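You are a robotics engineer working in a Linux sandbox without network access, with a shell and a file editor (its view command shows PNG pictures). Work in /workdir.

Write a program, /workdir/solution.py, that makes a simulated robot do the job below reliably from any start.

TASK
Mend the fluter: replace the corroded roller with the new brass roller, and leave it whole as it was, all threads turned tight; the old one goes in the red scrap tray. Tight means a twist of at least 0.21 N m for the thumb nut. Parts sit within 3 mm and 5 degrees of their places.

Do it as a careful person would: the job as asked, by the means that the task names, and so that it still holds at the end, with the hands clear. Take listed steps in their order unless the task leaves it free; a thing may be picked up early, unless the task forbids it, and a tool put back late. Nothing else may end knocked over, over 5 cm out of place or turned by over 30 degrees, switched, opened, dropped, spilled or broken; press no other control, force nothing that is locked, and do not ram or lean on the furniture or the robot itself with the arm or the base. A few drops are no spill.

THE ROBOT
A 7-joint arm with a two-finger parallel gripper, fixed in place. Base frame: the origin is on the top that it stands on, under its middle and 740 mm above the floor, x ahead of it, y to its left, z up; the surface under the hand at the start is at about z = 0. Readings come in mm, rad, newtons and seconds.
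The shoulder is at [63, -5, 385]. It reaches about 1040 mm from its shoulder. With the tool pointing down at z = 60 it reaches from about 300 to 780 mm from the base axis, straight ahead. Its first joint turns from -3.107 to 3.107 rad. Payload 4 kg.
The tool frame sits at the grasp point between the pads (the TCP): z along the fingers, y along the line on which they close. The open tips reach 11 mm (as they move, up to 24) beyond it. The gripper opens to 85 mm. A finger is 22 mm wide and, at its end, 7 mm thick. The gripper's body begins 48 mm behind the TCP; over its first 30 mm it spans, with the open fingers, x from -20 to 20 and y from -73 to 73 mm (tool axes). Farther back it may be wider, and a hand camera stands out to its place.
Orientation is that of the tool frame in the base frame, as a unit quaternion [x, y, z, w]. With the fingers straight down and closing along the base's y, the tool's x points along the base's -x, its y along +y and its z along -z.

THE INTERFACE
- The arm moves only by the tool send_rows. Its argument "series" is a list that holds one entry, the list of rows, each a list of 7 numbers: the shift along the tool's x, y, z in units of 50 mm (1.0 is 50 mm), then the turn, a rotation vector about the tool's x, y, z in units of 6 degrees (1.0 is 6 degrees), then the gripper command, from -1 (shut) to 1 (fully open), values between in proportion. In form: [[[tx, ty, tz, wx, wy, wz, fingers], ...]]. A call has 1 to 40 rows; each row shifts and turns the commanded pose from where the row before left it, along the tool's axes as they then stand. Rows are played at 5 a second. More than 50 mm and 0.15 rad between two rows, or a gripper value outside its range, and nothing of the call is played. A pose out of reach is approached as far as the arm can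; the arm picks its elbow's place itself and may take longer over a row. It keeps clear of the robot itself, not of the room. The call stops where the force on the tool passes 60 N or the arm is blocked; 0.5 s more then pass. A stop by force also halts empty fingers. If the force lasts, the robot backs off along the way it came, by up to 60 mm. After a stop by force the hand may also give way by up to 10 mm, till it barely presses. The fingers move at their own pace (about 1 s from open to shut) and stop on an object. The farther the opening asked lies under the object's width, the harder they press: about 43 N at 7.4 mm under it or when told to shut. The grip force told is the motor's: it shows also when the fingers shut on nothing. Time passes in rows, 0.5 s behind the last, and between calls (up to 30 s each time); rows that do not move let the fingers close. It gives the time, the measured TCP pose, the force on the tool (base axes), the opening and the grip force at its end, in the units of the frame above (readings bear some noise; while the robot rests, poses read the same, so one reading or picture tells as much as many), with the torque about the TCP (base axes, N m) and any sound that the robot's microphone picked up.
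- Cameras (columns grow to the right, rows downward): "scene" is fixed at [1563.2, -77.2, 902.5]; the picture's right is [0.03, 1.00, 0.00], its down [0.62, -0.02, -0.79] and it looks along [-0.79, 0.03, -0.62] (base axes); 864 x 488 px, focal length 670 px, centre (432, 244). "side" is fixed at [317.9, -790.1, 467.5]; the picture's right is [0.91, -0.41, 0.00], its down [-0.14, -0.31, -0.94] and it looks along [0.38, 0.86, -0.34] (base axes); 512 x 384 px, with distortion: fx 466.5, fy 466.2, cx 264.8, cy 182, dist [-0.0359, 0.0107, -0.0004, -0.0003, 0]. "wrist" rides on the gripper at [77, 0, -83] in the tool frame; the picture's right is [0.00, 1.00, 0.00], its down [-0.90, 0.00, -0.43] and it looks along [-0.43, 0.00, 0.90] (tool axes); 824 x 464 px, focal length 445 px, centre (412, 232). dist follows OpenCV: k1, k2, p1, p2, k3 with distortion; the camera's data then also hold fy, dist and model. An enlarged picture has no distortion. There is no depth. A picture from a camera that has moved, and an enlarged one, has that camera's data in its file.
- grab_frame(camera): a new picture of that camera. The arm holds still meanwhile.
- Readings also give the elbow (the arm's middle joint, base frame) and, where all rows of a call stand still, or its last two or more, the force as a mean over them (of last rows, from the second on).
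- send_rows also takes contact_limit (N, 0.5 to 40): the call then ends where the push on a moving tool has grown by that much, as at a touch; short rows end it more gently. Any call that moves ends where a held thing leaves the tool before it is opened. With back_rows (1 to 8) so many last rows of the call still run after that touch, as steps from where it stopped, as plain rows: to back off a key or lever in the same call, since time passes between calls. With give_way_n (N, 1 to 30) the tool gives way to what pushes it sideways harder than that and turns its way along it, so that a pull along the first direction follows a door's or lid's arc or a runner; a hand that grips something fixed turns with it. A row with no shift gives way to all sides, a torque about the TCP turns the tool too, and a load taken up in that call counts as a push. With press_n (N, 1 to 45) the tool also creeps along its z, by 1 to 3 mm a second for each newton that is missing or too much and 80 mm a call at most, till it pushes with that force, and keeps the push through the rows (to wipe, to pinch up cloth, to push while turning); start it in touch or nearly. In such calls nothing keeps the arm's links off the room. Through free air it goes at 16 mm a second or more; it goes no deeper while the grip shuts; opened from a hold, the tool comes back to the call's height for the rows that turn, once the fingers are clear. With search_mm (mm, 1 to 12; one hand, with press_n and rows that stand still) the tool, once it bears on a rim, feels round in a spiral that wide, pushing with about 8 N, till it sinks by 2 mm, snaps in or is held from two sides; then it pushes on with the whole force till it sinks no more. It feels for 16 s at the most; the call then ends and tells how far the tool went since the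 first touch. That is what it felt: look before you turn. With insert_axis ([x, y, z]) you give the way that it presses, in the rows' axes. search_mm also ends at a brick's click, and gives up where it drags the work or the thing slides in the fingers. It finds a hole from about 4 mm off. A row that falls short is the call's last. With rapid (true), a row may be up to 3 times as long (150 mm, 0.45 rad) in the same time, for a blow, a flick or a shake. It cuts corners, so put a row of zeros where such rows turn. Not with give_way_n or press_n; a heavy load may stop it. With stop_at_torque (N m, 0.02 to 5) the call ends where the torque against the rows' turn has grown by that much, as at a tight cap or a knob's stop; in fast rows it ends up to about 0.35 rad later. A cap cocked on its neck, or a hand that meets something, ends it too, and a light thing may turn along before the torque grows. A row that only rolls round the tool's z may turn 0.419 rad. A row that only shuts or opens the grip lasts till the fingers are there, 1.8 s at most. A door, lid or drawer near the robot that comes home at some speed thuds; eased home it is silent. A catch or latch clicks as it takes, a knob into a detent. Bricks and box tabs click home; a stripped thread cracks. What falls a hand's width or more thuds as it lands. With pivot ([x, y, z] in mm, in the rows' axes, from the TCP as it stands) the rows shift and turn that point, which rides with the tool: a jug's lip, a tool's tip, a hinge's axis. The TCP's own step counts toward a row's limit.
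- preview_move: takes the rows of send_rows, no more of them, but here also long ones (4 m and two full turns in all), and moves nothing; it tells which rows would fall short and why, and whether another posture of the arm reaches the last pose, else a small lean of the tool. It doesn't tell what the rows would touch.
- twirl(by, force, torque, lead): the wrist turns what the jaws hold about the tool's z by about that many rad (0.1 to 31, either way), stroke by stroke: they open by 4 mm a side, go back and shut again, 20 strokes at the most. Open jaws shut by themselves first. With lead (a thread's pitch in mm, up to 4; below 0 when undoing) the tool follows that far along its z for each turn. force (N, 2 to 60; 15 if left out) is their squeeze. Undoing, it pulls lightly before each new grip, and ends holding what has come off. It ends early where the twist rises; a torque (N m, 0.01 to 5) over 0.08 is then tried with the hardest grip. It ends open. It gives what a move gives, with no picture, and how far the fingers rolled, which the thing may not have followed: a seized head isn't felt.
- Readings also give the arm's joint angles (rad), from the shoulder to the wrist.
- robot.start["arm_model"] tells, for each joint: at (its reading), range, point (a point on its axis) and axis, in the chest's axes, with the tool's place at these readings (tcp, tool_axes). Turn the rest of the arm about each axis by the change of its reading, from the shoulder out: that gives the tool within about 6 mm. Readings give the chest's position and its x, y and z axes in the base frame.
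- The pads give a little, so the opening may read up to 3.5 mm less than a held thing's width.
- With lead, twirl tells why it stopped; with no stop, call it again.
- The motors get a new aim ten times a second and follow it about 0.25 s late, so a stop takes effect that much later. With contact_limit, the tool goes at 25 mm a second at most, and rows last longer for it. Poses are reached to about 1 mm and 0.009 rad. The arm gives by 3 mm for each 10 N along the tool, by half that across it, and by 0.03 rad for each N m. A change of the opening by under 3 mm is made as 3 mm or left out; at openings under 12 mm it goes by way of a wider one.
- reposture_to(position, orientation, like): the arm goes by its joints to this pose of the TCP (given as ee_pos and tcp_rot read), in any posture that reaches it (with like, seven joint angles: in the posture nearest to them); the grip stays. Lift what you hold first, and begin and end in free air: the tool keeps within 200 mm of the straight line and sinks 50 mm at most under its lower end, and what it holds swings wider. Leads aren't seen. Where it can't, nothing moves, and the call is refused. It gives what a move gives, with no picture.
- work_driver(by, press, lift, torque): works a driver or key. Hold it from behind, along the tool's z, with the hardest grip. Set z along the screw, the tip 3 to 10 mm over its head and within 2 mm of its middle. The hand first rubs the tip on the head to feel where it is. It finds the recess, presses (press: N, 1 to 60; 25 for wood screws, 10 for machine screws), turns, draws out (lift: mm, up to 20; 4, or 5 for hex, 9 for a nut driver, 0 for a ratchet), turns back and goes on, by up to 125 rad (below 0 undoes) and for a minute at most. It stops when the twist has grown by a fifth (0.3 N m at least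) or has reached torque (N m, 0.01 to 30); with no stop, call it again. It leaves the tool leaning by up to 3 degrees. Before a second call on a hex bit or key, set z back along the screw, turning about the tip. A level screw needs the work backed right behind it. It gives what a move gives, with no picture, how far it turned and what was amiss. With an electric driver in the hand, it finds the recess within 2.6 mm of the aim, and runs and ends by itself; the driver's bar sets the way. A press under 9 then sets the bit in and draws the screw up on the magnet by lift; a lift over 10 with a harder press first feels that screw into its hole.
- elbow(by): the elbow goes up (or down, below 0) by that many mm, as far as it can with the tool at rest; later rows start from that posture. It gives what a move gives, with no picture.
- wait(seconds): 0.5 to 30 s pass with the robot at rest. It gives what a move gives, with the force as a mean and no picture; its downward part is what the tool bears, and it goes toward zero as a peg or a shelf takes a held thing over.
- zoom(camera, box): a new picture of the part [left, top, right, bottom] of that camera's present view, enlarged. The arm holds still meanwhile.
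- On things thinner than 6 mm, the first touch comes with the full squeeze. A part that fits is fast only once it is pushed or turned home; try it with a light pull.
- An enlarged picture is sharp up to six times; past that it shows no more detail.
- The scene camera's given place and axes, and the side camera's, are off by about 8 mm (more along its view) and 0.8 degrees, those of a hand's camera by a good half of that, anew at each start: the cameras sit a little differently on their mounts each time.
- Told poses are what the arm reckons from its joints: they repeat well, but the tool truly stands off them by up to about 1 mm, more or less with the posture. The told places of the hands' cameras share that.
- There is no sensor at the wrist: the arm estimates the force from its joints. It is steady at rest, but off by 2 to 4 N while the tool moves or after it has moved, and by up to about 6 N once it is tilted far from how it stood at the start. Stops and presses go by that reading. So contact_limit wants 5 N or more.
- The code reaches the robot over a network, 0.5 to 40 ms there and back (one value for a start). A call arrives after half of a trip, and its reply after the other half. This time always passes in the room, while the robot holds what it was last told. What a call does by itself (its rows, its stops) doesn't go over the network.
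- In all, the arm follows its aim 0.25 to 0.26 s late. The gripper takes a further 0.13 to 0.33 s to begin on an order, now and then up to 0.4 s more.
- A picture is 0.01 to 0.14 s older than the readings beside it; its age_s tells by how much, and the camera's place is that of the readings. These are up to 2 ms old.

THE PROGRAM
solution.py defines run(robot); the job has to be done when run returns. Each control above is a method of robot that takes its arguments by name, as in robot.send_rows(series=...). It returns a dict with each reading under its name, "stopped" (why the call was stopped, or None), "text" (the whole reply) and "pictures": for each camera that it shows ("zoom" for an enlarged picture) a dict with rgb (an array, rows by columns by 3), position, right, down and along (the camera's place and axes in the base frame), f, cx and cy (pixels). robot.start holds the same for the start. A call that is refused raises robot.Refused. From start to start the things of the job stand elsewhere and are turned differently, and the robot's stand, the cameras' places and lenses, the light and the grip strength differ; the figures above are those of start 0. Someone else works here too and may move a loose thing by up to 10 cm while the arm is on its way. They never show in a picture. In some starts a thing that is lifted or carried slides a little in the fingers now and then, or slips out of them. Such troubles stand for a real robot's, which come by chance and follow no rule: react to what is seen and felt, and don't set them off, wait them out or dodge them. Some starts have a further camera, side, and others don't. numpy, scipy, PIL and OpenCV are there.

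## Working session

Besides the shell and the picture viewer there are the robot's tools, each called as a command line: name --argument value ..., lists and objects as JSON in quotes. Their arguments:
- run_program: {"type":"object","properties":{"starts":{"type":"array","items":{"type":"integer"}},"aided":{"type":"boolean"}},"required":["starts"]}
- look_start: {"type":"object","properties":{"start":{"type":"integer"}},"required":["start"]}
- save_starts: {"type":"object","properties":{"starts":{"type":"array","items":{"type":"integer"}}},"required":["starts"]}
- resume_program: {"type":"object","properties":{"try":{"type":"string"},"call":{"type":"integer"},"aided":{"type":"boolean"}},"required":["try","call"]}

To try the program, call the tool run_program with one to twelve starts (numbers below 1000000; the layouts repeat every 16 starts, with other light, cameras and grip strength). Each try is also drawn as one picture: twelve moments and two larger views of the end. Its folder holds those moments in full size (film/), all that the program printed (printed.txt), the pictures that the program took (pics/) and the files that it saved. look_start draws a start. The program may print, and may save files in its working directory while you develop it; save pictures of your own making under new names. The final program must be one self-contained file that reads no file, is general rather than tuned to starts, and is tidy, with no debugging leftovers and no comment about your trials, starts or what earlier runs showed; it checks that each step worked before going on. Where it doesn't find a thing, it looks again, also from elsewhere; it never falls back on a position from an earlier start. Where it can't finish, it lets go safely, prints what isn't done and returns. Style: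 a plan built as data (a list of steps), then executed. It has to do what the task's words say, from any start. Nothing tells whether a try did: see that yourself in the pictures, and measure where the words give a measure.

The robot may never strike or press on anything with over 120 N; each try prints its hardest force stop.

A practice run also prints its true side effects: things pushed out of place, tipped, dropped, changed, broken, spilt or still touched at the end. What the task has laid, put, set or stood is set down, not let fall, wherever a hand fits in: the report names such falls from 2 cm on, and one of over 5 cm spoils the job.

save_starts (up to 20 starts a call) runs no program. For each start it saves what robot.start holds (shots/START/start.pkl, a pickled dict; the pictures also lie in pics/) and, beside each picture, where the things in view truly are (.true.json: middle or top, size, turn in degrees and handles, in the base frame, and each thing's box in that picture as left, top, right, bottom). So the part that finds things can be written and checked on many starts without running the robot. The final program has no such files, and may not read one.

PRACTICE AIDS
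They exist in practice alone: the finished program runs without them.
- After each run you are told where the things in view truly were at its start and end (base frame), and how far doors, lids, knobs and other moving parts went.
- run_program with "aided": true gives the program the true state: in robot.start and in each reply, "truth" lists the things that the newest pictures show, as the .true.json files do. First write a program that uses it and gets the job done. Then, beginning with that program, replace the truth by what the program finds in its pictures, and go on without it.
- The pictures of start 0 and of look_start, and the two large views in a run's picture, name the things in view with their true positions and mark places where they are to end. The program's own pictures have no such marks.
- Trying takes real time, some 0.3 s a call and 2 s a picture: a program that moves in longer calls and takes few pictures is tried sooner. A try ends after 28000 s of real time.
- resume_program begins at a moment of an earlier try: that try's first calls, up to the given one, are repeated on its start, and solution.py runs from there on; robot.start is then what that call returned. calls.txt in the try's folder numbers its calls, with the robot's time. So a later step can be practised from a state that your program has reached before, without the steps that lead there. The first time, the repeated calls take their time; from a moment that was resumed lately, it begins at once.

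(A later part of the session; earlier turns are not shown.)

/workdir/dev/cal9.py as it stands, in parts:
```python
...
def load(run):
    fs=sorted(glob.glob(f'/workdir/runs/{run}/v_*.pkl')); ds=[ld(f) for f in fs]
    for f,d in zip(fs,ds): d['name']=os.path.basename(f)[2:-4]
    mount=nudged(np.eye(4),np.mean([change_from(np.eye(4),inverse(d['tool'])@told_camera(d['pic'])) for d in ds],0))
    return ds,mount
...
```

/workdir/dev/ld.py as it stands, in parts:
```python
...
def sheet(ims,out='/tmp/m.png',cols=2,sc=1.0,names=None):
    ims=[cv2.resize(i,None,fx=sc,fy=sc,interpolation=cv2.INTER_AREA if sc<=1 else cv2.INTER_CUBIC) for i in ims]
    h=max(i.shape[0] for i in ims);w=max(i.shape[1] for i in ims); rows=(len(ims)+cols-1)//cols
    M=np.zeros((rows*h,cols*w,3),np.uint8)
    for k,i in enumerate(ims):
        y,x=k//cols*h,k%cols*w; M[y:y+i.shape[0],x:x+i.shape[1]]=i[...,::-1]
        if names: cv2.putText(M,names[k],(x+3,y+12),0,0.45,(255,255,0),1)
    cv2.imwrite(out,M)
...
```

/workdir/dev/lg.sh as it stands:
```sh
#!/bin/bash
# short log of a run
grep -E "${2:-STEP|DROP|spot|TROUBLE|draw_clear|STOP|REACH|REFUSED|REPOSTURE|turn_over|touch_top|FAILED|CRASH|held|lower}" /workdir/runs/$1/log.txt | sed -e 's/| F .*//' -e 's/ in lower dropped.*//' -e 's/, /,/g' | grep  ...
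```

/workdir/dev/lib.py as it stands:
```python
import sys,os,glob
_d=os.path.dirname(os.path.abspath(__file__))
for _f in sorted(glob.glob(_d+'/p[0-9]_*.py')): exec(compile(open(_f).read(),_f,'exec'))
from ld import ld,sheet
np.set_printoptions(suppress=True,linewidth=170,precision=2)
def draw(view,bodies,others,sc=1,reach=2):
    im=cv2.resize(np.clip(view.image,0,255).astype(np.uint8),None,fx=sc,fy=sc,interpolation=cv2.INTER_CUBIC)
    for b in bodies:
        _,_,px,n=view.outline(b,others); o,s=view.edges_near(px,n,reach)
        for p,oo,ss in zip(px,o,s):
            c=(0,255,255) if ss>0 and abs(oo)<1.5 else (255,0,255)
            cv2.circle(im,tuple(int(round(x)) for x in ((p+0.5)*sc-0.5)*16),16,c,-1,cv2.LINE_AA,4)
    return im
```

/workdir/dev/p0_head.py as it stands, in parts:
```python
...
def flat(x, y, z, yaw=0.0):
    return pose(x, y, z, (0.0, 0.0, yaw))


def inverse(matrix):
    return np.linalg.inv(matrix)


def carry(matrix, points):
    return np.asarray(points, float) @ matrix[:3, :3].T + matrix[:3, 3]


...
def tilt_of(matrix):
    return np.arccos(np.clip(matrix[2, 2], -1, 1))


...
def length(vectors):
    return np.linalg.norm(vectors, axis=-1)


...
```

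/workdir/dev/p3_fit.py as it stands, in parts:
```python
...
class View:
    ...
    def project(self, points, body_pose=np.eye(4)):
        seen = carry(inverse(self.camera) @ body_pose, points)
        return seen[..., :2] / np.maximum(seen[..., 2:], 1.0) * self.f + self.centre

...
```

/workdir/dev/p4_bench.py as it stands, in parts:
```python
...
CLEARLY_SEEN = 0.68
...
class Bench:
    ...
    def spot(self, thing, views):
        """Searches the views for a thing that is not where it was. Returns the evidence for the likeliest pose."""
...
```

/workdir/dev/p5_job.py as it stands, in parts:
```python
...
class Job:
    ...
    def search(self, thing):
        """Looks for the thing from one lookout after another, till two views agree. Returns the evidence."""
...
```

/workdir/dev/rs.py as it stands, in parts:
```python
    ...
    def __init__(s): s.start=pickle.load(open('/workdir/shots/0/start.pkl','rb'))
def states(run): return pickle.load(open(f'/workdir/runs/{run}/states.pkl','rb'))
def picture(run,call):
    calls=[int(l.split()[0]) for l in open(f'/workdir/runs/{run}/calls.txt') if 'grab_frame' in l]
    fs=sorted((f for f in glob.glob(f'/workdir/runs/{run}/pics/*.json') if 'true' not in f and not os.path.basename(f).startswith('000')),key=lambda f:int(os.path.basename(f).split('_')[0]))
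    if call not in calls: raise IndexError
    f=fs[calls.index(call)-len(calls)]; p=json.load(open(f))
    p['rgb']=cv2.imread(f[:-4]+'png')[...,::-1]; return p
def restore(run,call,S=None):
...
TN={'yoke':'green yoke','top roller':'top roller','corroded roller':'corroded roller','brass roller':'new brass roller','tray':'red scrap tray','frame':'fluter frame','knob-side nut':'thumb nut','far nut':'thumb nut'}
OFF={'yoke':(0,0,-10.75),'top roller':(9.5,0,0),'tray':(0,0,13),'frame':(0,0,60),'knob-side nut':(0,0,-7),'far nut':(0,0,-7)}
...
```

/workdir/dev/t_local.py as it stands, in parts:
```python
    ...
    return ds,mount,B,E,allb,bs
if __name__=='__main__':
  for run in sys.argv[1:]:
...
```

```bash
cd /workdir; dev/lg.sh 020_start9 'STEP|DROP|spot|TROUBLE|draw_clear|STOP|REACH|REFUSED|REPOSTURE|turn_over|FAILED|CRASH|END|grasp' | awk '$1>330' | head -60; for s in 0 1 10 15 20; do echo == $s; dev/lg.sh 020_start$s 'DROP|TROUBLE|draw_clear|STOP|REACH|REFUSED|REPOSTURE|turn_over|FAILED|CRASH|END|touch_top|spot'; done
```

```text
 333 601.2 spot yoke 2 0.65 [-184.8,-8.7,34.3,1.0,-2.2] up 1.00 ERR [0.4,-3.1,0.5] yaw 2.1 tilt 3
 336 611.0 spot yoke 3 0.90 [-184.7,-6.1,32.7,-0.7,-3.3] up 1.00 ERR [0.2,-0.3,-1.1] yaw 0.4 tilt 3
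 340 625.9 grasp cost 0.5 clash -11.3 [-0.0,-0.0,8.0,0.0] open 68 lean 3
 356 650.3 STEP 11 move knob-side nut knob-side stud [0.1,0.7,-0.0,1.7,0.0,0.7,-1.0]
 360 656.4 grasp cost 0.0 clash -2.6 [0.0,-0.0,12.0,0.0] open 43.4 lean 0
 367 668.0 !! DROP knob-side nut [48.5,63.7,165.0,-130.0,0.0]
 377 676.6 spot knob-side nut 2 0.93 [62.2,100.6,22.5,44.9,-0.0] up 1.00 ERR [0.2,0.4,-0.5] yaw 58.0 tilt 0
 381 684.5 grasp cost 0.0 clash -2.2 [0.0,-0.0,12.0,0.0] open 43.4 lean 0
 396 707.4 STEP 12 tighten knob-side nut knob-side stud [0.0,0.6,-0.3,1.8,0.3,0.8,-0.2]
 396 707.4 grasp cost 0.0 clash -10.5 [0.0,-0.0,12.0,0.0] open 43.4 lean 0
 438 837.6 STEP 13 move far nut far stud [0.4,0.6,0.3,1.8,-0.2,0.8,0.2]
 449 849.8 spot far nut 2 0.71 [-70.1,182.8,18.0,44.9,-0.0] up 1.00 ERR [0.0,-3.0,4.0] yaw 36.0 tilt 0
 457 866.8 draw_clear far nut [-69.9,171.2,18.0,44.9,-0.0] [-69.9,170.7,55.6,-90.0,0.0]
 464 880.4 draw_clear far nut [-71.0,159.6,18.0,44.9,-0.0] [-71.1,159.5,54.9,-90.0,-0.0]
 471 893.0 draw_clear far nut [-71.2,148.1,18.0,44.9,-0.0] [-71.1,148.1,54.7,-90.3,-0.2]
 478 905.5 draw_clear far nut [-72.0,139.9,17.9,44.9,-0.0] [-72.0,139.2,56.4,-89.8,0.4]
 489 926.6 draw_clear far nut [-72.5,139.9,17.9,44.9,-0.0] [-72.9,139.6,56.6,-90.3,-0.1]
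 500 947.6 draw_clear far nut [-72.3,139.6,17.9,44.9,-0.0] [-72.3,140.1,56.4,-90.0,0.1]
 511 968.6 draw_clear far nut [-72.3,139.7,17.9,44.9,-0.0] [-72.3,139.2,55.1,-90.0,0.0]
 522 989.6 draw_clear far nut [-72.4,139.8,17.8,44.9,-0.0] [-71.9,139.9,55.2,-90.3,-0.1]
 527 996.5 !! TROUBLE in take the fingers do not get round the far nut [-72.3,139.2,93.7,-104.8,0.3] 43.2
 539 1016.7 draw_clear far nut [-72.3,140.0,17.8,44.9,-0.0] [-71.9,139.8,55.2,-90.1,0.3]
 550 1039.6 draw_clear far nut [-72.7,139.4,17.7,44.9,-0.0] [-73.0,139.0,55.5,-90.0,0.3]
 561 1060.4 draw_clear far nut [-72.9,139.3,17.7,44.9,-0.0] [-73.3,139.3,55.8,-90.1,0.1]
 572 1081.7 draw_clear far nut [-72.8,139.6,17.7,44.9,-0.0] [-72.6,139.5,55.3,-90.1,-0.2]
 583 1102.8 draw_clear far nut [-72.7,139.4,17.7,44.9,-0.0] [-72.0,139.0,56.9,-90.0,0.1]
 594 1124.3 draw_clear far nut [-72.9,139.4,17.6,44.9,-0.0] [-72.2,139.2,56.4,-90.3,-0.3]
 605 1146.0 draw_clear far nut [-72.8,139.6,17.6,44.9,-0.0] [-73.0,139.2,55.4,-90.0,0.1]
 616 1166.9 draw_clear far nut [-72.9,139.4,17.6,44.9,-0.0] [-72.9,138.4,56.1,-90.1,-0.4]
 621 1173.8 !! TROUBLE in take the fingers do not get round the far nut [-73.1,139.3,92.3,-105.0,0.4] 43.6
 635 1207.7 draw_clear far nut [-73.4,141.1,17.5,44.9,-0.0] [-73.6,141.8,55.5,-90.0,-0.1]
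 646 1228.9 draw_clear far nut [-73.0,139.6,17.5,44.9,-0.0] [-73.8,139.2,56.4,-90.1,0.3]
 657 1250.4 draw_clear far nut [-73.3,139.5,17.5,44.9,-0.1] [-72.8,138.9,55.0,-90.3,0.3]
 668 1271.7 draw_clear far nut [-73.4,139.5,17.4,44.9,-0.1] [-73.3,139.5,55.5,-90.0,0.0]
 679 1293.1 draw_clear far nut [-73.3,139.4,17.4,44.9,-0.1] [-73.3,139.2,56.4,-90.3,0.0]
 690 1314.2 draw_clear far nut [-72.9,139.3,17.3,44.9,-0.1] [-73.4,138.3,55.1,-89.9,0.1]
 701 1335.2 draw_clear far nut [-73.1,139.6,17.3,44.9,-0.1] [-72.7,139.2,55.9,-90.4,0.0]
 712 1356.5 draw_clear far nut [-72.9,139.3,17.3,44.9,-0.1] [-73.0,138.9,56.6,-90.0,0.0]
 717 1363.3 !! TROUBLE in take the fingers do not get round the far nut [-73.0,139.6,92.9,-105.0,0.0] 43.2
 729 1383.0 draw_clear far nut [-72.7,139.5,17.2,44.9,-0.1] [-73.0,139.4,55.9,-90.4,0.2]
 740 1405.2 draw_clear far nut [-73.0,139.3,17.2,44.9,-0.1] [-72.5,139.1,56.4,-89.9,0.3]
 751 1425.9 draw_clear far nut [-73.1,139.6,17.1,44.9,-0.1] [-73.8,139.6,55.4,-90.1,-0.1]
 762 1446.5 draw_clear far nut [-73.2,139.5,17.1,44.9,-0.1] [-73.2,139.5,55.5,-90.1,0.0]
 773 1467.8 draw_clear far nut [-73.2,139.5,17.0,44.9,-0.1] [-73.3,138.9,55.1,-90.0,0.3]
 784 1488.3 draw_clear far nut [-73.1,139.3,17.0,44.9,-0.1] [-72.6,139.6,55.8,-90.0,0.0]
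 795 1508.9 draw_clear far nut [-73.2,139.5,17.0,44.9,-0.1] [-73.1,139.2,54.9,-90.1,0.4]
 806 1531.2 draw_clear far nut [-73.3,139.3,16.9,44.9,-0.1] [-73.5,139.5,55.3,-90.3,-0.0]
 811 1539.4 !! TROUBLE in take the fingers do not get round the far nut [-73.2,139.1,92.8,-104.9,0.2] 43.6
 823 1559.2 draw_clear far nut [-72.8,139.5,16.9,44.9,-0.1] [-72.4,139.3,54.8,-90.1,-0.1]
 834 1580.5 draw_clear far nut [-73.1,139.7,16.8,44.9,-0.1] [-73.4,139.6,55.9,-90.1,-0.0]
 845 1601.1 draw_clear far nut [-73.3,139.5,16.8,44.9,-0.1] [-73.5,138.8,56.8,-90.0,0.0]
 856 1621.7 draw_clear far nut [-73.2,139.5,16.8,44.9,-0.1] [-72.8,139.1,55.7,-90.4,-0.0]
 867 1643.0 draw_clear far nut [-73.3,139.6,16.7,44.9,-0.1] [-73.6,139.1,55.6,-89.8,0.1]
 878 1664.2 draw_clear far nut [-73.4,139.4,16.7,44.9,-0.1] [-73.1,139.4,55.3,-89.9,-0.2]
 889 1685.3 draw_clear far nut [-73.5,139.4,16.6,44.9,-0.1] [-73.6,139.7,55.8,-90.0,0.2]
 900 1706.3 draw_clear far nut [-73.4,139.5,16.6,44.9,-0.1] [-73.1,138.8,55.9,-90.4,0.2]
 905 1713.1 !! TROUBLE in take the fingers do not get round the far nut [-73.6,138.9,92.2,-104.9,0.3] 43.2
 917 1732.9 draw_clear far nut [-73.0,139.9,16.5,44.9,-0.1] [-73.4,139.9,54.9,-90.1,-0.0]
 928 1753.8 draw_clear far nut [-73.2,139.3,16.5,44.9,-0.1] [-73.5,139.1,55.5,-89.9,0.0]
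 939 1774.7 draw_clear far nut [-73.5,139.5,16.5,44.9,-0.1] [-74.3,138.9,56.1,-90.3,0.0]
== 0
 11 16.4 spot tray 2 0.91 [224.4,-103.6,9.0,-0.0,-0.0] up 1.00 ERR [-0.6,1.5,0.0] yaw -0.0 tilt 0
 163 332.5 STOP stopped in row 1: the held thing left the tool; the commanded pose is now the measured one [0.3,1.0,3.4]
 163 333.2 !! TROUBLE in lift the part slipped out of the fingers [0.2,-0.4,82.9,0.0,-0.0] 0.0
 174 345.8 spot corroded roller 2 0.91 [0.4,0.5,46.0,-0.0,-0.0] up 1.00 ERR [0.3,1.0,0.0] yaw -0.0 tilt 13
 215 413.4 !! DROP brass roller [-0.1,0.3,108.8,-0.0,0.0]
 215 413.4 !! TROUBLE in feel dropped [-0.0,-0.0,108.0,0.2,0.1] 47.5
 226 427.0 spot brass roller 2 0.84 [0.3,0.3,46.0,-0.0,-0.0] up 1.00 ERR [0.2,0.8,0.0] yaw -0.0 tilt 13
 298 548.0 !! DROP knob-side nut [43.6,105.4,154.0,-45.0,-0.0]
 298 548.0 !! TROUBLE in lift dropped [43.4,105.6,164.9,-44.8,0.0] 51.1
 308 558.4 spot knob-side nut 2 0.54 [45.7,105.3,23.0,180.0,0.0] up 1.00 ERR [1.8,1.1,-8.0] yaw 36.0 tilt 90
 311 563.8 spot knob-side nut 3 0.57 [45.9,105.3,23.0,-180.0,0.0] up 1.00 ERR [1.9,1.1,-8.0] yaw 36.0 tilt 90
 314 572.1 spot knob-side nut 4 0.58 [45.7,104.9,23.0,-180.0,0.0] up 1.00 ERR [1.7,0.7,-8.0] yaw 36.0 tilt 90
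 318 580.0 spot knob-side nut 4 0.60 [45.6,104.8,23.0,-180.0,0.0] up 1.00 ERR [1.7,0.6,-8.0] yaw 36.0 tilt 90
 321 585.3 spot knob-side nut 4 0.58 [51.8,100.3,8.2,135.0,-0.0] up -1.00 ERR [7.9,-3.9,-8.8] yaw -9.0 tilt 90
 324 592.1 spot knob-side nut 4 0.58 [42.8,96.8,26.9,177.4,-0.0] up 0.05 ERR [-0.8,-0.4,2.6] yaw 33.4 tilt 90
 327 597.4 spot knob-side nut 4 0.60 [42.6,97.3,26.4,176.6,-0.1] up 0.10 ERR [-1.0,0.1,1.7] yaw 32.6 tilt 90
 330 602.4 spot knob-side nut 4 0.59 [42.6,98.1,26.0,174.9,-0.3] up 0.13 ERR [-0.7,0.8,1.1] yaw 30.9 tilt 90
 333 609.9 !! TROUBLE in find the knob-side nut is not to be seen [42.5,98.8,164.2,-45.7,-0.2] 85.2
 343 618.0 spot knob-side nut 2 0.58 [44.4,104.7,23.0,180.0,0.0] up 1.00 ERR [0.4,0.5,-8.0] yaw 36.0 tilt 90
 346 623.6 spot knob-side nut 3 0.62 [44.8,105.0,21.5,180.0,0.0] up 1.00 ERR [0.9,0.8,-9.5] yaw 36.0 tilt 90
 349 631.9 spot knob-side nut 4 0.61 [45.2,104.6,23.0,180.0,-0.0] up 1.00 ERR [1.2,0.4,-8.0] yaw 36.0 tilt 90
 353 639.1 spot knob-side nut 4 0.62 [183.7,-87.4,37.2,179.5,-0.0] up -0.08 ERR [139.6,-198.6,13.8] yaw 35.5 tilt 90
 356 644.0 spot knob-side nut 4 0.61 [50.0,106.1,23.5,135.0,0.0] up 1.00 ERR [6.0,1.9,-7.5] yaw -9.0 tilt 90
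 359 649.4 spot knob-side nut 4 0.90 [40.1,98.7,25.3,144.7,0.0] up -0.01 ERR [0.2,0.2,1.4] yaw 0.7 tilt 90
 367 668.2 draw_clear knob-side nut [38.2,111.5,25.3,144.4,0.0] [40.8,114.6,79.0,-80.5,0.0]
 378 677.7 spot knob-side nut 2 0.98 [54.0,123.3,24.1,135.0,0.0] up 1.00 ERR [0.2,0.7,1.1] yaw -53.0 tilt 0
 435 832.8 touch_top 112.7 [2.0,0.2,-0.3]
 450 854.5 !! DROP far nut [-55.0,16.4,165.1,-60.0,-0.0]
 460 864.3 spot far nut 2 0.99 [-49.9,87.7,23.9,135.0,-0.0] up 1.00 ERR [0.9,0.4,0.9] yaw -45.0 tilt 0
 518 1026.9 touch_top 112.9 [1.9,0.2,-1.6]
 531 1045.6 END [-1.16,0.44,-1.12,0.37,-1.19,0.17,-2.29] [0.55,1.5,1.28,2.23,1.16,1.62,2.36]
== 1
 11 15.7 spot tray 2 0.72 [226.4,-106.6,9.0,0.1,-0.0] up 1.00 ERR [1.5,-2.0,-0.0] yaw 0.0 tilt 0
 58 141.3 !! DROP knob-side nut [45.0,105.0,165.0,-45.0,-0.0]
 68 149.8 spot knob-side nut 2 0.95 [46.7,106.5,23.6,90.1,-0.0] up 1.00 ERR [0.1,-0.6,0.6] yaw 13.0 tilt 0
 285 540.3 !! DROP knob-side nut [49.0,64.6,165.0,-45.0,0.0]
 295 548.9 spot knob-side nut 2 0.95 [78.8,100.7,24.8,90.1,-0.0] up 1.00 ERR [0.2,-1.5,1.8] yaw -52.0 tilt 0
 352 714.5 touch_top 113.2 [0.7,-2.2,-0.6]
 406 826.9 STOP stopped in row 13: the torque grew by the amount asked; the commanded pose is now the measured one [0.9,-2.9,2.4]
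 413 870.4 touch_top 113.1 [1.1,-2.1,-1.5]
 426 889.1 END [-0.24,0.56,-1.22,0.36,-1.11,0.1,-2.14] [1.36,1.5,1.17,2.26,1.23,1.53,2.13]
== 10
 11 17.0 spot tray 2 0.96 [208.6,-95.6,9.0,-14.4,-0.0] up 1.00 ERR [-0.4,1.4,-0.0] yaw -0.3 tilt 0
 109 260.8 STOP stopped in row 18: the held thing left the tool; the commanded pose is now the measured one [0.4,-0.6,0.5]
 109 264.6 !! TROUBLE in feel the part slipped out of the fingers [-45.0,104.4,85.3,-149.6,0.1] 0.0
 120 275.6 spot far nut 2 0.97 [-49.4,109.4,24.7,45.0,-0.0] up 1.00 ERR [-0.2,-0.8,1.7] yaw -12.0 tilt 0
 151 325.1 STOP stopped in row 4: the held thing left the tool; the commanded pose is now the measured one [0.6,-1.0,-2.0]
 151 326.4 !! TROUBLE in lift the part slipped out of the fingers [-0.2,-0.6,163.6,-179.8,0.2] 40.0
 161 337.1 spot yoke 2 0.66 [31.9,194.7,20.4,1.7,-0.0] up 1.00 ERR [32.9,194.9,-92.3] yaw 0.7 tilt 13
 164 347.1 spot yoke 3 0.87 [-0.0,-3.1,113.1,1.4,-2.7] up 0.98 ERR [0.5,-0.6,0.6] yaw 0.4 tilt 13
 219 442.4 !! DROP corroded roller [134.8,5.1,184.0,169.2,0.0]
 219 442.4 !! TROUBLE in inspect dropped [179.4,6.3,183.6,165.8,-0.1] 47.6
 229 452.5 spot corroded roller 2 0.87 [166.9,55.2,22.3,39.7,-0.0] up 1.00 ERR [0.4,-0.5,0.3] yaw -0.3 tilt 4
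 379 752.4 touch_top 113.1 [0.6,0.0,-1.5]
 433 873.1 STOP stopped in row 12: the torque grew by the amount asked; the commanded pose is now the measured one [-0.4,-1.8,0.7]
 440 917.3 touch_top 112.7 [1.2,0.1,-1.3]
 453 936.6 END [-0.78,0.44,-1.15,0.19,-1.05,0.21,-2.48] [0.67,1.54,1.12,2.05,1.13,1.48,1.94]
== 15
 11 15.6 spot tray 2 0.94 [224.6,-103.5,9.0,0.2,-0.0] up 1.00 ERR [-0.6,1.2,-0.0] yaw 0.2 tilt 0
 144 307.0 !! DROP top roller [-117.9,48.0,165.0,0.0,-0.0]
 154 317.0 spot top roller 2 0.70 [-137.1,61.5,26.4,15.8,0.0] up 1.00 ERR [0.9,-1.2,1.4] yaw 4.8 tilt 53
 274 511.1 !! DROP knob-side nut [47.8,64.2,165.0,-45.0,-0.0]
 284 521.7 spot knob-side nut 2 0.99 [12.9,84.2,24.9,90.0,-0.0] up 1.00 ERR [0.6,-1.0,1.9] yaw 75.0 tilt 0
 341 680.7 touch_top 113.0 [-1.1,0.8,-0.9]
 402 841.0 touch_top 112.7 [-1.7,-0.4,-2.8]
 415 859.6 END [-0.29,0.47,-1.2,0.37,-1.09,0.12,-2.06] [1.24,1.5,1.15,2.26,1.2,1.55,2.39]
== 20
 11 15.7 spot tray 2 0.95 [91.8,-111.4,9.0,-0.6,0.0] up 1.00 ERR [2.1,0.1,0.0] yaw 0.3 tilt 0
 109 264.4 !! DROP far nut [-45.6,99.8,165.2,-37.2,-0.0]
 119 273.0 spot far nut 2 0.96 [-42.5,107.2,23.9,90.1,-0.0] up 1.00 ERR [0.3,0.1,0.9] yaw -88.0 tilt 0
 149 320.4 !! DROP yoke [-156.4,-3.3,165.0,-0.0,-0.0]
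 159 330.0 spot yoke 2 0.59 [-158.7,-1.7,34.0,0.1,-5.0] up 0.86 ERR [0.1,5.8,-7.3] yaw -0.0 tilt 5
 162 339.4 spot yoke 3 0.68 [-158.6,-2.8,42.6,-0.2,-4.3] up 1.00 ERR [0.2,-0.5,-0.1] yaw -0.4 tilt 5
 165 351.1 spot yoke 4 0.70 [-158.5,-2.7,42.4,-0.3,-4.3] up 1.00 ERR [0.3,-0.4,-0.3] yaw -0.4 tilt 5
 265 521.8 !! DROP top roller [-156.7,63.0,165.0,-0.1,0.0]
 275 533.0 spot top roller 2 0.91 [-132.6,47.2,31.0,0.6,9.8] up 0.99 ERR [0.5,-0.7,1.6] yaw 0.4 tilt 16
 375 771.2 touch_top 113.3 [0.8,-0.3,0.0]
 436 925.0 touch_top 113.2 [0.6,0.5,0.5]
 449 943.6 END [-0.3,0.38,-1.23,0.58,-1.14,0.14,-2.17] [1.27,1.37,1.2,2.25,1.28,1.62,2.04]
```

```bash
cd /workdir/dev; cat > /tmp/t2.py <<'E'
import sys; sys.path.insert(0,'/workdir/dev')
from rs import *
for s in range(32):
    T={}
    for f in glob.glob(f'/workdir/shots/{s}/**/*.true.json',recursive=True):
        d=json.load(open(f)); d=d if isinstance(d,list) else d.get('things',d)
        for t in d: T[t['name']]=t
    y=T['green yoke']; B=flat(*y['centre'][:2],0,np.radians(y['yaw']))
    l=T.get('fluter leaflet')
    if l and s<16: print(s,np.round(carry(inverse(B),l['centre'])),l.get('size'),round(l['yaw']-y['yaw']),l.get('tilt'))
E
python3 /tmp/t2.py; cd /workdir; dev/lg.sh 020_start3 | head -20; dev/lg.sh 020_start9 'DROP|TROUBLE|spot|SOUND|STEP' | awk '$1<460'
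cat > /tmp/t3.py <<'E'
import sys; sys.path.insert(0,'/workdir/dev')
from rs import *
ims=[picture('020_start14',c)['rgb'] for c in (149,152,155,158)]+[picture('020_start9',c)['rgb'] for c in (449,527)]
sheet(ims,cols=2,sc=0.8)
E
python3 /tmp/t3.py
```

```text
0 [ -8. 283. 133.] [420.0, 193.0, 265.0] -5 0
1 [ 12. 284. 133.] [420.0, 193.0, 265.0] 5 0
2 [  9. 258. 133.] [420.0, 193.0, 265.0] 1 0
3 [-45. 285. 133.] [420.0, 193.0, 265.0] 7 0
4 [-18. 273. 133.] [420.0, 193.0, 265.0] 4 0
5 [  1. 273. 133.] [420.0, 193.0, 265.0] -2 0
6 [ 19. 281. 133.] [420.0, 193.0, 265.0] 6 0
7 [-17. 266. 133.] [420.0, 193.0, 265.0] -2 0
8 [  9. 301. 133.] [420.0, 193.0, 265.0] 3 0
9 [-45. 296. 133.] [420.0, 193.0, 265.0] -6 0
10 [-93. 266. 133.] [420.0, 193.0, 265.0] 2 0
11 [ 17. 297. 133.] [420.0, 193.0, 265.0] 12 0
12 [  9. 313. 133.] [420.0, 193.0, 265.0] -3 0
13 [-33. 270. 133.] [420.0, 193.0, 265.0] 2 0
14 [-17. 266. 133.] [420.0, 193.0, 265.0] 0 0
15 [-42. 267. 133.] [420.0, 193.0, 265.0] -2 0
 0 0.0 STEP 0 survey [0.3,0.6,0.8,1.6,-0.4,1.1,-2.6]
 11 17.0 spot tray 2 0.83 [178.4,-116.8,9.0,-3.7,-0.0] up 1.00 ERR [1.2,-1.8,0.0] yaw 0.2 tilt 0
 11 17.0 STEP 1 unscrew knob-side nut [0.2,0.6,0.3,1.7,-0.2,0.8,-0.6]
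 50 116.5 STEP 2 move knob-side nut knob-side mat [-0.5,0.9,-1.0,1.8,0.9,1.0,1.7]
 54 127.1 held knob-side nut 0.98 [0.9,-0.1,12.2,0.0] ERR [-0.5,0.2,1.0] yaw 72.2 tilt 0
 56 131.8 lower knob-side nut knob-side mat True 
 61 136.7 STEP 3 unscrew far nut [-0.2,0.7,-0.1,2.1,0.3,0.3,-0.4]
 101 238.8 STEP 4 move far nut far mat [-0.6,0.9,-0.9,1.6,0.8,1.0,1.8]
 103 242.1 !! DROP far nut [-51.3,49.2,167.0,-54.2,0.0]
 113 250.4 spot far nut 2 0.94 [-49.8,93.7,9.2,45.0,-0.0] up -1.00 ERR [0.1,0.2,0.2] yaw -82.0 tilt 180
 117 255.2 REACH ['out of reach,approached as far as the arm can: row 7 (row 7: joint 4 at its end (1 is at the shoulder); short by 4.0 mm and 0.087 r
 118 258.2 REACH ['out of reach,approached as far as the arm can: row 1 (row 1: joint 4 at its end (1 is at the shoulder); short by 4.0 mm and 0.105 r
 118 259.0 !! TROUBLE in reach_for the arm does not reach far enough [-22.3,100.5,165.2,-159.9,38.4] 43.0
 123 267.1 REPOSTURE [-1.108,0.934,-2.051,2.227,-1.684,-1.59,1.431] -> [-0.232,0.478,-0.024,1.316,0.01,1.347,-0.003] None
 127 280.3 REACH ['out of reach,approached as far as the arm can: row 7 (row 7: joint 4 at its end (1 is at the shoulder); short by 3.0 mm and 0.07 ra
 128 283.2 REACH ['out of reach,approached as far as the arm can: row 1 (row 1: joint 4 at its end (1 is at the shoulder); short by 4.0 mm and 0.087 r
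 128 284.0 !! TROUBLE in reach_for the arm does not reach far enough [-22.1,100.1,166.0,-160.3,38.6] 43.0
 133 290.1 REPOSTURE [-1.082,0.953,-2.063,2.225,-1.679,-1.632,1.417] -> [-0.216,0.476,0.002,1.318,-0.002,1.344,0.005] None
 138 302.4 REACH ['out of reach,approached as far as the arm can: row 7 (row 7: joint 4 at its end (1 is at the shoulder); short by 3.0 mm and 0.07 ra
 139 305.1 REACH ['out of reach,approached as far as the arm can: row 1 (row 1: joint 4 at its end (1 is at the shoulder); short by 4.0 mm and 0.087 r
 0 0.0 STEP 0 survey [-0.5,0.7,-1.1,1.5,0.6,1.4,2.5]
 10 13.5 spot tray 2 0.89 [239.8,-99.5,9.0,-9.2,-0.0] up 1.00 ERR [-0.2,1.3,-0.0] yaw -0.2 tilt 0
 10 13.5 STEP 1 unscrew knob-side nut [0.1,0.6,-0.0,1.7,0.0,0.8,-0.9]
 49 113.6 STEP 2 move knob-side nut knob-side mat [-0.3,0.9,-1.0,1.8,1.0,1.0,1.7]
 60 133.1 STEP 3 unscrew far nut [-0.1,0.7,-0.2,2.1,0.4,0.3,-0.5]
 100 233.4 STEP 4 move far nut far mat [-0.5,1.0,-1.1,1.6,1.0,1.1,1.7]
 103 243.4 !! DROP far nut [-45.0,105.0,74.1,-135.0,-0.0]
 103 243.4 !! TROUBLE in feel dropped [-45.1,104.4,70.1,-134.9,-0.3] 52.1
 114 254.7 spot far nut 2 0.97 [-46.0,103.8,22.8,44.9,-0.0] up 1.00 ERR [0.2,0.0,-0.2] yaw 54.0 tilt 0
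 133 287.3 STEP 5 move yoke bars [-0.4,0.8,-0.4,1.9,0.6,0.5,-0.4]
 144 302.4 !! DROP yoke [-39.5,-1.2,165.0,-180.0,-0.0]
 154 312.5 spot yoke 2 0.85 [-33.9,-7.7,99.1,33.2,-3.6] up 1.00 ERR [0.2,-1.2,1.3] yaw 0.3 tilt 4
 175 350.2 STEP 6 move top roller left cradle [-0.2,1.1,-0.2,1.0,0.2,1.0,-0.7]
 187 367.1 !! DROP top roller [-39.5,15.8,165.0,179.9,-0.0]
 197 376.8 spot top roller 2 0.89 [-88.1,151.0,22.0,20.4,-0.0] up 1.00 ERR [0.1,-1.1,1.0] yaw -0.6 tilt 132
 221 422.0 STEP 7 move corroded roller scrap tray [-0.4,1.0,-0.2,1.3,0.2,0.9,-0.6]
 248 467.7 STEP 8 move brass roller lower bearings [0.2,1.0,-0.8,1.7,1.0,0.9,0.7]
 258 486.4 !! DROP brass roller [224.6,-6.1,65.9,-179.9,0.0]
 258 486.4 !! TROUBLE in lift dropped [224.6,-5.6,65.9,-179.7,-0.1] 47.5
 269 498.5 spot brass roller 2 0.90 [224.5,-5.3,33.0,-0.2,-0.0] up 1.00 ERR [0.7,0.1,-0.0] yaw -0.2 tilt 13
 290 537.2 STEP 9 move top roller upper bearings [0.1,0.8,-0.1,1.7,0.1,0.6,-1.0]
 311 570.6 STEP 10 move yoke top of the frame [0.1,0.7,-0.1,1.7,0.1,0.7,-1.0]
 323 591.1 !! DROP yoke [-196.1,-4.2,165.0,-180.0,-0.0]
 333 601.2 spot yoke 2 0.65 [-184.8,-8.7,34.3,1.0,-2.2] up 1.00 ERR [0.4,-3.1,0.5] yaw 2.1 tilt 3
 336 611.0 spot yoke 3 0.90 [-184.7,-6.1,32.7,-0.7,-3.3] up 1.00 ERR [0.2,-0.3,-1.1] yaw 0.4 tilt 3
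 356 650.3 STEP 11 move knob-side nut knob-side stud [0.1,0.7,-0.0,1.7,0.0,0.7,-1.0]
 367 668.0 !! DROP knob-side nut [48.5,63.7,165.0,-130.0,0.0]
 377 676.6 spot knob-side nut 2 0.93 [62.2,100.6,22.5,44.9,-0.0] up 1.00 ERR [0.2,0.4,-0.5] yaw 58.0 tilt 0
 396 707.4 STEP 12 tighten knob-side nut knob-side stud [0.0,0.6,-0.3,1.8,0.3,0.8,-0.2]
 438 837.6 STEP 13 move far nut far stud [0.4,0.6,0.3,1.8,-0.2,0.8,0.2]
 449 849.8 spot far nut 2 0.71 [-70.1,182.8,18.0,44.9,-0.0] up 1.00 ERR [0.0,-3.0,4.0] yaw 36.0 tilt 0
```

View /tmp/m.png

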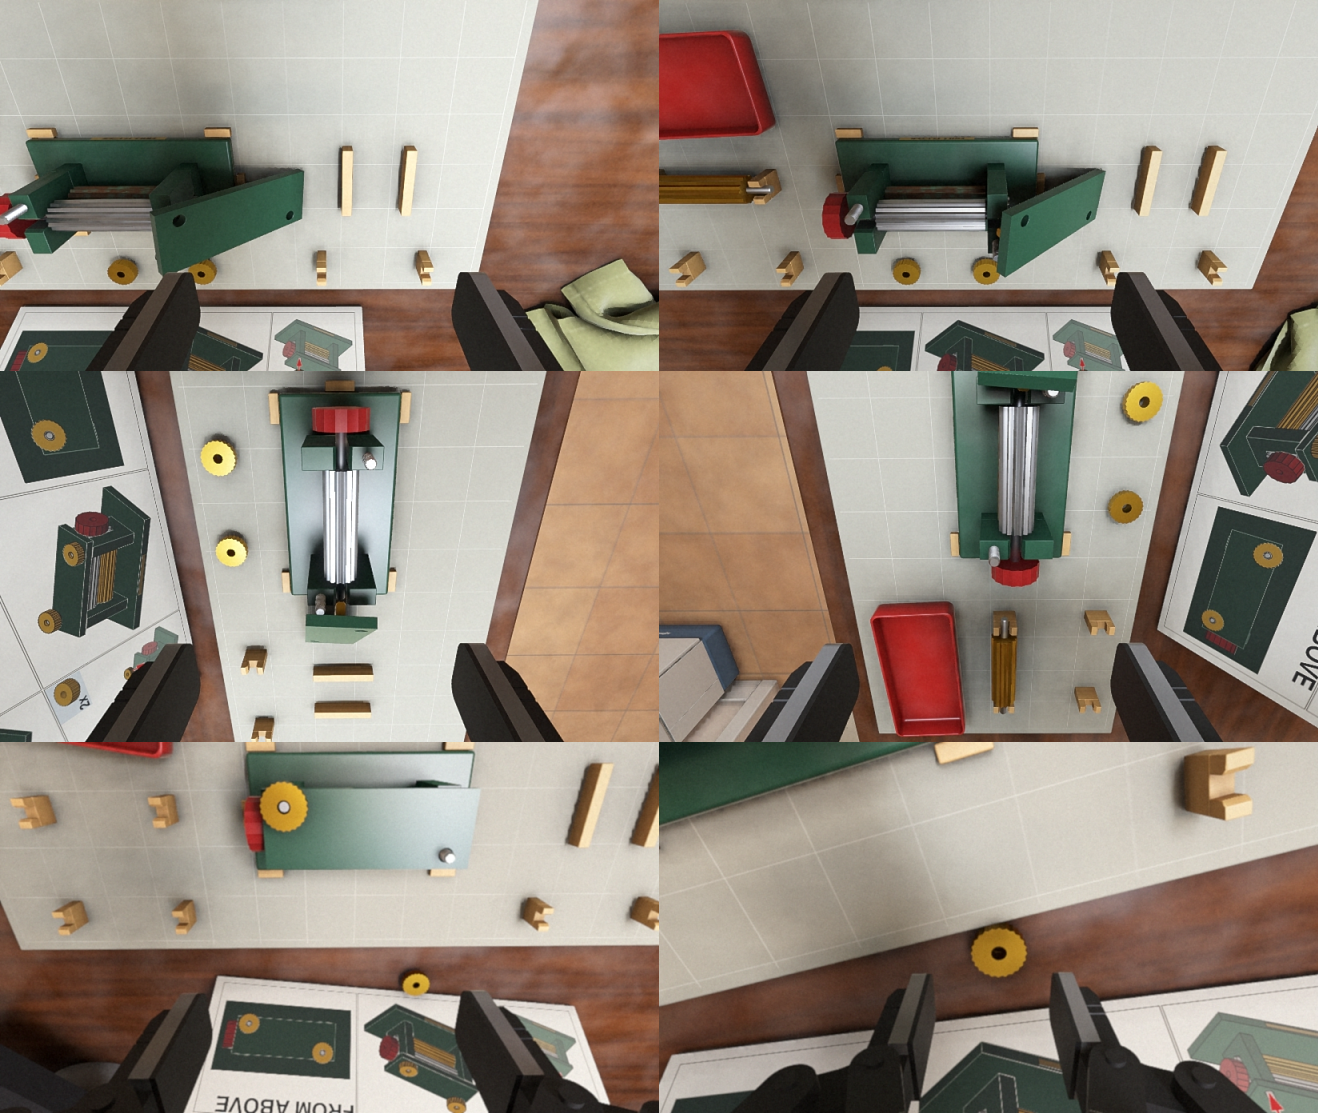

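```bash
cd /workdir/dev; cat > bench.py <<'E'
# offline benchmark of the search for fallen parts
from rs import *
import re,time
def events(runs):
    for run in runs:
        f=f'/workdir/runs/{run}/log.txt'
        if not os.path.exists(f): continue
        grabs=[int(l.split()[0]) for l in open(f'/workdir/runs/{run}/calls.txt') if 'grab_frame' in l]
        cur=None
        for l in open(f):
            m=re.match(r'\s*(\d+)\s+\S+\s+spot (.*?) (\d) \d\.\d\d',l)
            if not m or m[2]=='tray': continue
            c,n=int(m[1]),int(m[3])
            if c not in grabs: continue
            if n==2:
                if cur: yield cur
                cur=(run,m[2],[grabs[grabs.index(c)-1],c])
            elif cur: cur[2].append(c)
        if cur: yield cur
def judge(st,part):
    ts=[t for t in st['truth'] or [] if t['name']==TN[part.name] and 'centre' in t]
    if not ts: return None,'unseen'
    c=carry(part.pose,OFF.get(part.name,(0,0,0))); t=min(ts,key=lambda t:length(c-t['centre']))
    e=length(c-t['centre']); tilt=np.degrees(tilt_of(part.pose))
    ok=e<5 and (abs(tilt-t.get('tilt',0))<12 or 'roller' in part.name)
    return ok,'err %.1f tilt %.0f/%.0f at %s'%(e,tilt,t.get('tilt',0),np.round(carry(inverse(st['bodies']['board']['pose']),t['centre'])))
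def play(ev,verbose=False):
    run,name,calls=ev; S=states(run); views=[]; out=[]; t0=time.time()
    j,_,st=restore(run,calls[0],S); part=j.bench.named[name]
    for c in calls:
        _,v,st=restore(run,c,S); views.append(v)
        if len(views)>1:
            e=j.bench.spot(part,views[-4:]); ok,txt=judge(st,part); out.append('%.2f%s'%(e,'+' if ok else '-'))
            if e>CLEARLY_SEEN: break
    return '%s %s %-16s %s/%d %s %s %.0fs'%('ok  ' if ok else 'FAIL',run,name,calls[0],len(calls),' '.join(out),txt,time.time()-t0)
if __name__=='__main__':
    from multiprocessing import Pool
    cv2.setNumThreads(1)
    runs=sorted(r for r in os.listdir('/workdir/runs') if re.search(sys.argv[1],r))
    evs=[e for e in events(runs) if len(sys.argv)<3 or re.search(sys.argv[2],'%s %s'%(e[1],e[2][0]))]
    with Pool(2) as p:
        for r in p.imap(play,evs): print(r,flush=True)
E
OMP_NUM_THREADS=1 OPENBLAS_NUM_THREADS=1 python3 bench.py '^0(16|19|20)'
```

```text
ok   016_start2 top roller       150/2 0.92+ err 0.6 tilt 0/39 at [-225.   95.   33.] 3s
ok   016_start2 corroded roller  180/2 0.73+ err 1.1 tilt 0/79 at [ 215. -134.   26.] 2s
ok   016_start2 brass roller     206/2 0.89+ err 0.6 tilt 0/6 at [226.  -4.  33.] 2s
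ok   016_start2 top roller       251/2 0.91+ err 0.6 tilt 0/10 at [11.  0. 72.] 4s
ok   016_start2 yoke             277/3 0.56- 0.86+ err 0.2 tilt 35/34 at [-129.  -21.   44.] 12s
ok   016_start2 knob-side nut    323/2 0.91+ err 0.8 tilt 0/0 at [103. -95.  16.] 2s
ok   016_start2 far nut          384/2 0.94+ err 0.9 tilt 180/180 at [-56.  95.  16.] 2s
ok   016_start2 far nut          411/2 0.96+ err 0.4 tilt 180/180 at [-55.  17. 106.] 2s
ok   019_start2 knob-side nut    267/2 0.97+ err 1.0 tilt 0/0 at [ 59. 105.  16.] 2s
ok   019_start2 knob-side nut    306/2 0.93+ err 0.8 tilt 180/180 at [ 81. 104.  16.] 2s
ok   019_start2 knob-side nut    329/2 0.84+ err 0.8 tilt 90/90 at [ 92. 105.  24.] 2s
ok   019_start2 knob-side nut    352/2 0.96+ err 0.6 tilt 0/0 at [ 91. 105.  16.] 2s
ok   019_start2 far nut          453/2 0.91+ err 1.3 tilt 180/180 at [ 89. 104.  16.] 2s
ok   019_start2 far nut          474/2 0.94+ err 1.8 tilt 180/180 at [ 11. 105.  16.] 2s
ok   019_start2 far nut          495/2 0.92+ err 1.7 tilt 180/180 at [ 11. 104.  16.] 2s
FAIL 019_start2 far nut          518/3 0.68+ 0.69- err 9.7 tilt 180/90 at [ 90. 104.  24.] 5s
ok   019_start2 far nut          544/2 0.95+ err 1.0 tilt 0/0 at [100. 104.  16.] 2s
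ok   020_start0 corroded roller  171/2 0.91+ err 1.0 tilt 0/13 at [ 0. -0. 46.] 2s
ok   020_start0 brass roller     223/2 0.84+ err 0.8 tilt 0/13 at [ 0. -0. 46.] 2s
ok   020_start0 knob-side nut    305/9 0.54- 0.57- 0.58- 0.60- 0.58- 0.58+ 0.60+ 0.59+ err 1.5 tilt 83/90 at [ 44. 104.  24.] 26s
ok   020_start0 knob-side nut    340/7 0.58- 0.62- 0.61- 0.62- 0.61- 0.90+ err 1.4 tilt 91/90 at [ 44. 104.  24.] 19s
ok   020_start0 knob-side nut    375/2 0.98+ err 1.3 tilt 0/0 at [ 54. 123.  16.] 2s
ok   020_start0 far nut          457/2 0.99+ err 1.4 tilt 0/0 at [-51.  87.  16.] 2s
ok   020_start1 knob-side nut    65/2 0.95+ err 0.9 tilt 0/0 at [ 47. 107.  16.] 2s
ok   020_start1 knob-side nut    292/2 0.95+ err 2.4 tilt 0/0 at [ 79. 102.  16.] 2s
ok   020_start10 far nut          117/2 0.97+ err 1.9 tilt 0/0 at [-49. 110.  16.] 2s
ok   020_start10 yoke             158/3 0.66- 0.87+ err 1.0 tilt 13/13 at [ -1.  -0. 102.] 14s
ok   020_start10 corroded roller  226/2 0.87+ err 0.7 tilt 0/4 at [167.  56.  22.] 2s
ok   020_start14 knob-side nut    58/2 0.96+ err 0.8 tilt 0/0 at [44. 99. 16.] 2s
FAIL 020_start14 yoke             149/5 0.54- 0.66- 0.40- 0.79- err 133.3 tilt 175/47 at [-104.    5.   61.] 29s
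ok   020_start15 top roller       151/2 0.70+ err 2.0 tilt 0/53 at [-129.   65.   25.] 4s
ok   020_start15 knob-side nut    281/2 0.99+ err 2.3 tilt 0/0 at [12. 85. 16.] 2s
ok   020_start20 far nut          116/2 0.96+ err 0.9 tilt 0/0 at [-43. 107.  16.] 2s
ok   020_start20 yoke             156/4 0.59- 0.68+ 0.70+ err 0.6 tilt 4/5 at [-160.   -2.   32.] 21s
ok   020_start20 top roller       272/2 0.91+ err 1.8 tilt 10/16 at [-124.   48.   31.] 4s
ok   020_start3 far nut          110/2 0.94+ err 0.3 tilt 180/180 at [-50.  93.  16.] 2s
ok   020_start9 far nut          111/2 0.97+ err 0.3 tilt 0/0 at [-46. 104.  16.] 2s
ok   020_start9 yoke             151/2 0.85+ err 1.8 tilt 4/4 at [-35.  -7.  87.] 7s
ok   020_start9 top roller       194/2 0.89+ err 1.5 tilt 0/132 at [-79. 155.  21.] 4s
ok   020_start9 brass roller     266/2 0.90+ err 0.7 tilt 0/13 at [224.  -5.  33.] 2s
ok   020_start9 yoke             330/3 0.65+ 0.90+ err 1.1 tilt 3/3 at [-186.   -6.   23.] 13s
ok   020_start9 knob-side nut    374/2 0.93+ err 0.6 tilt 0/0 at [ 62. 100.  16.] 2s
ok   020_start9 far nut          446/2 0.71+ err 5.0 tilt 0/0 at [-70. 186.   7.] 2s
```

```bash
cd /workdir/dev; cat > /tmp/t3.py <<'E'
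import sys; sys.path.insert(0,'/workdir/dev')
from rs import *
ims=[]
for run,cs in (('020_start0',(305,308,311,314)),('019_start2',(518,521,524,527))):
  S=states(run)
  for c in cs:
    j,v,st=restore(run,c,S)
    ts=[t for t in st['truth'] if t['name']=='thumb nut' and t.get('tilt',0)>45]
    p=v.project(np.array([ts[0]['centre']],float))[0].astype(int)
    im=np.pad(picture(run,c)['rgb'],((60,60),(60,60),(0,0)))[p[1]:p[1]+120,p[0]:p[0]+120]
    ims.append(im)
sheet(ims,cols=4,sc=2.5)
E
python3 /tmp/t3.py
```

```text
(no output)
```

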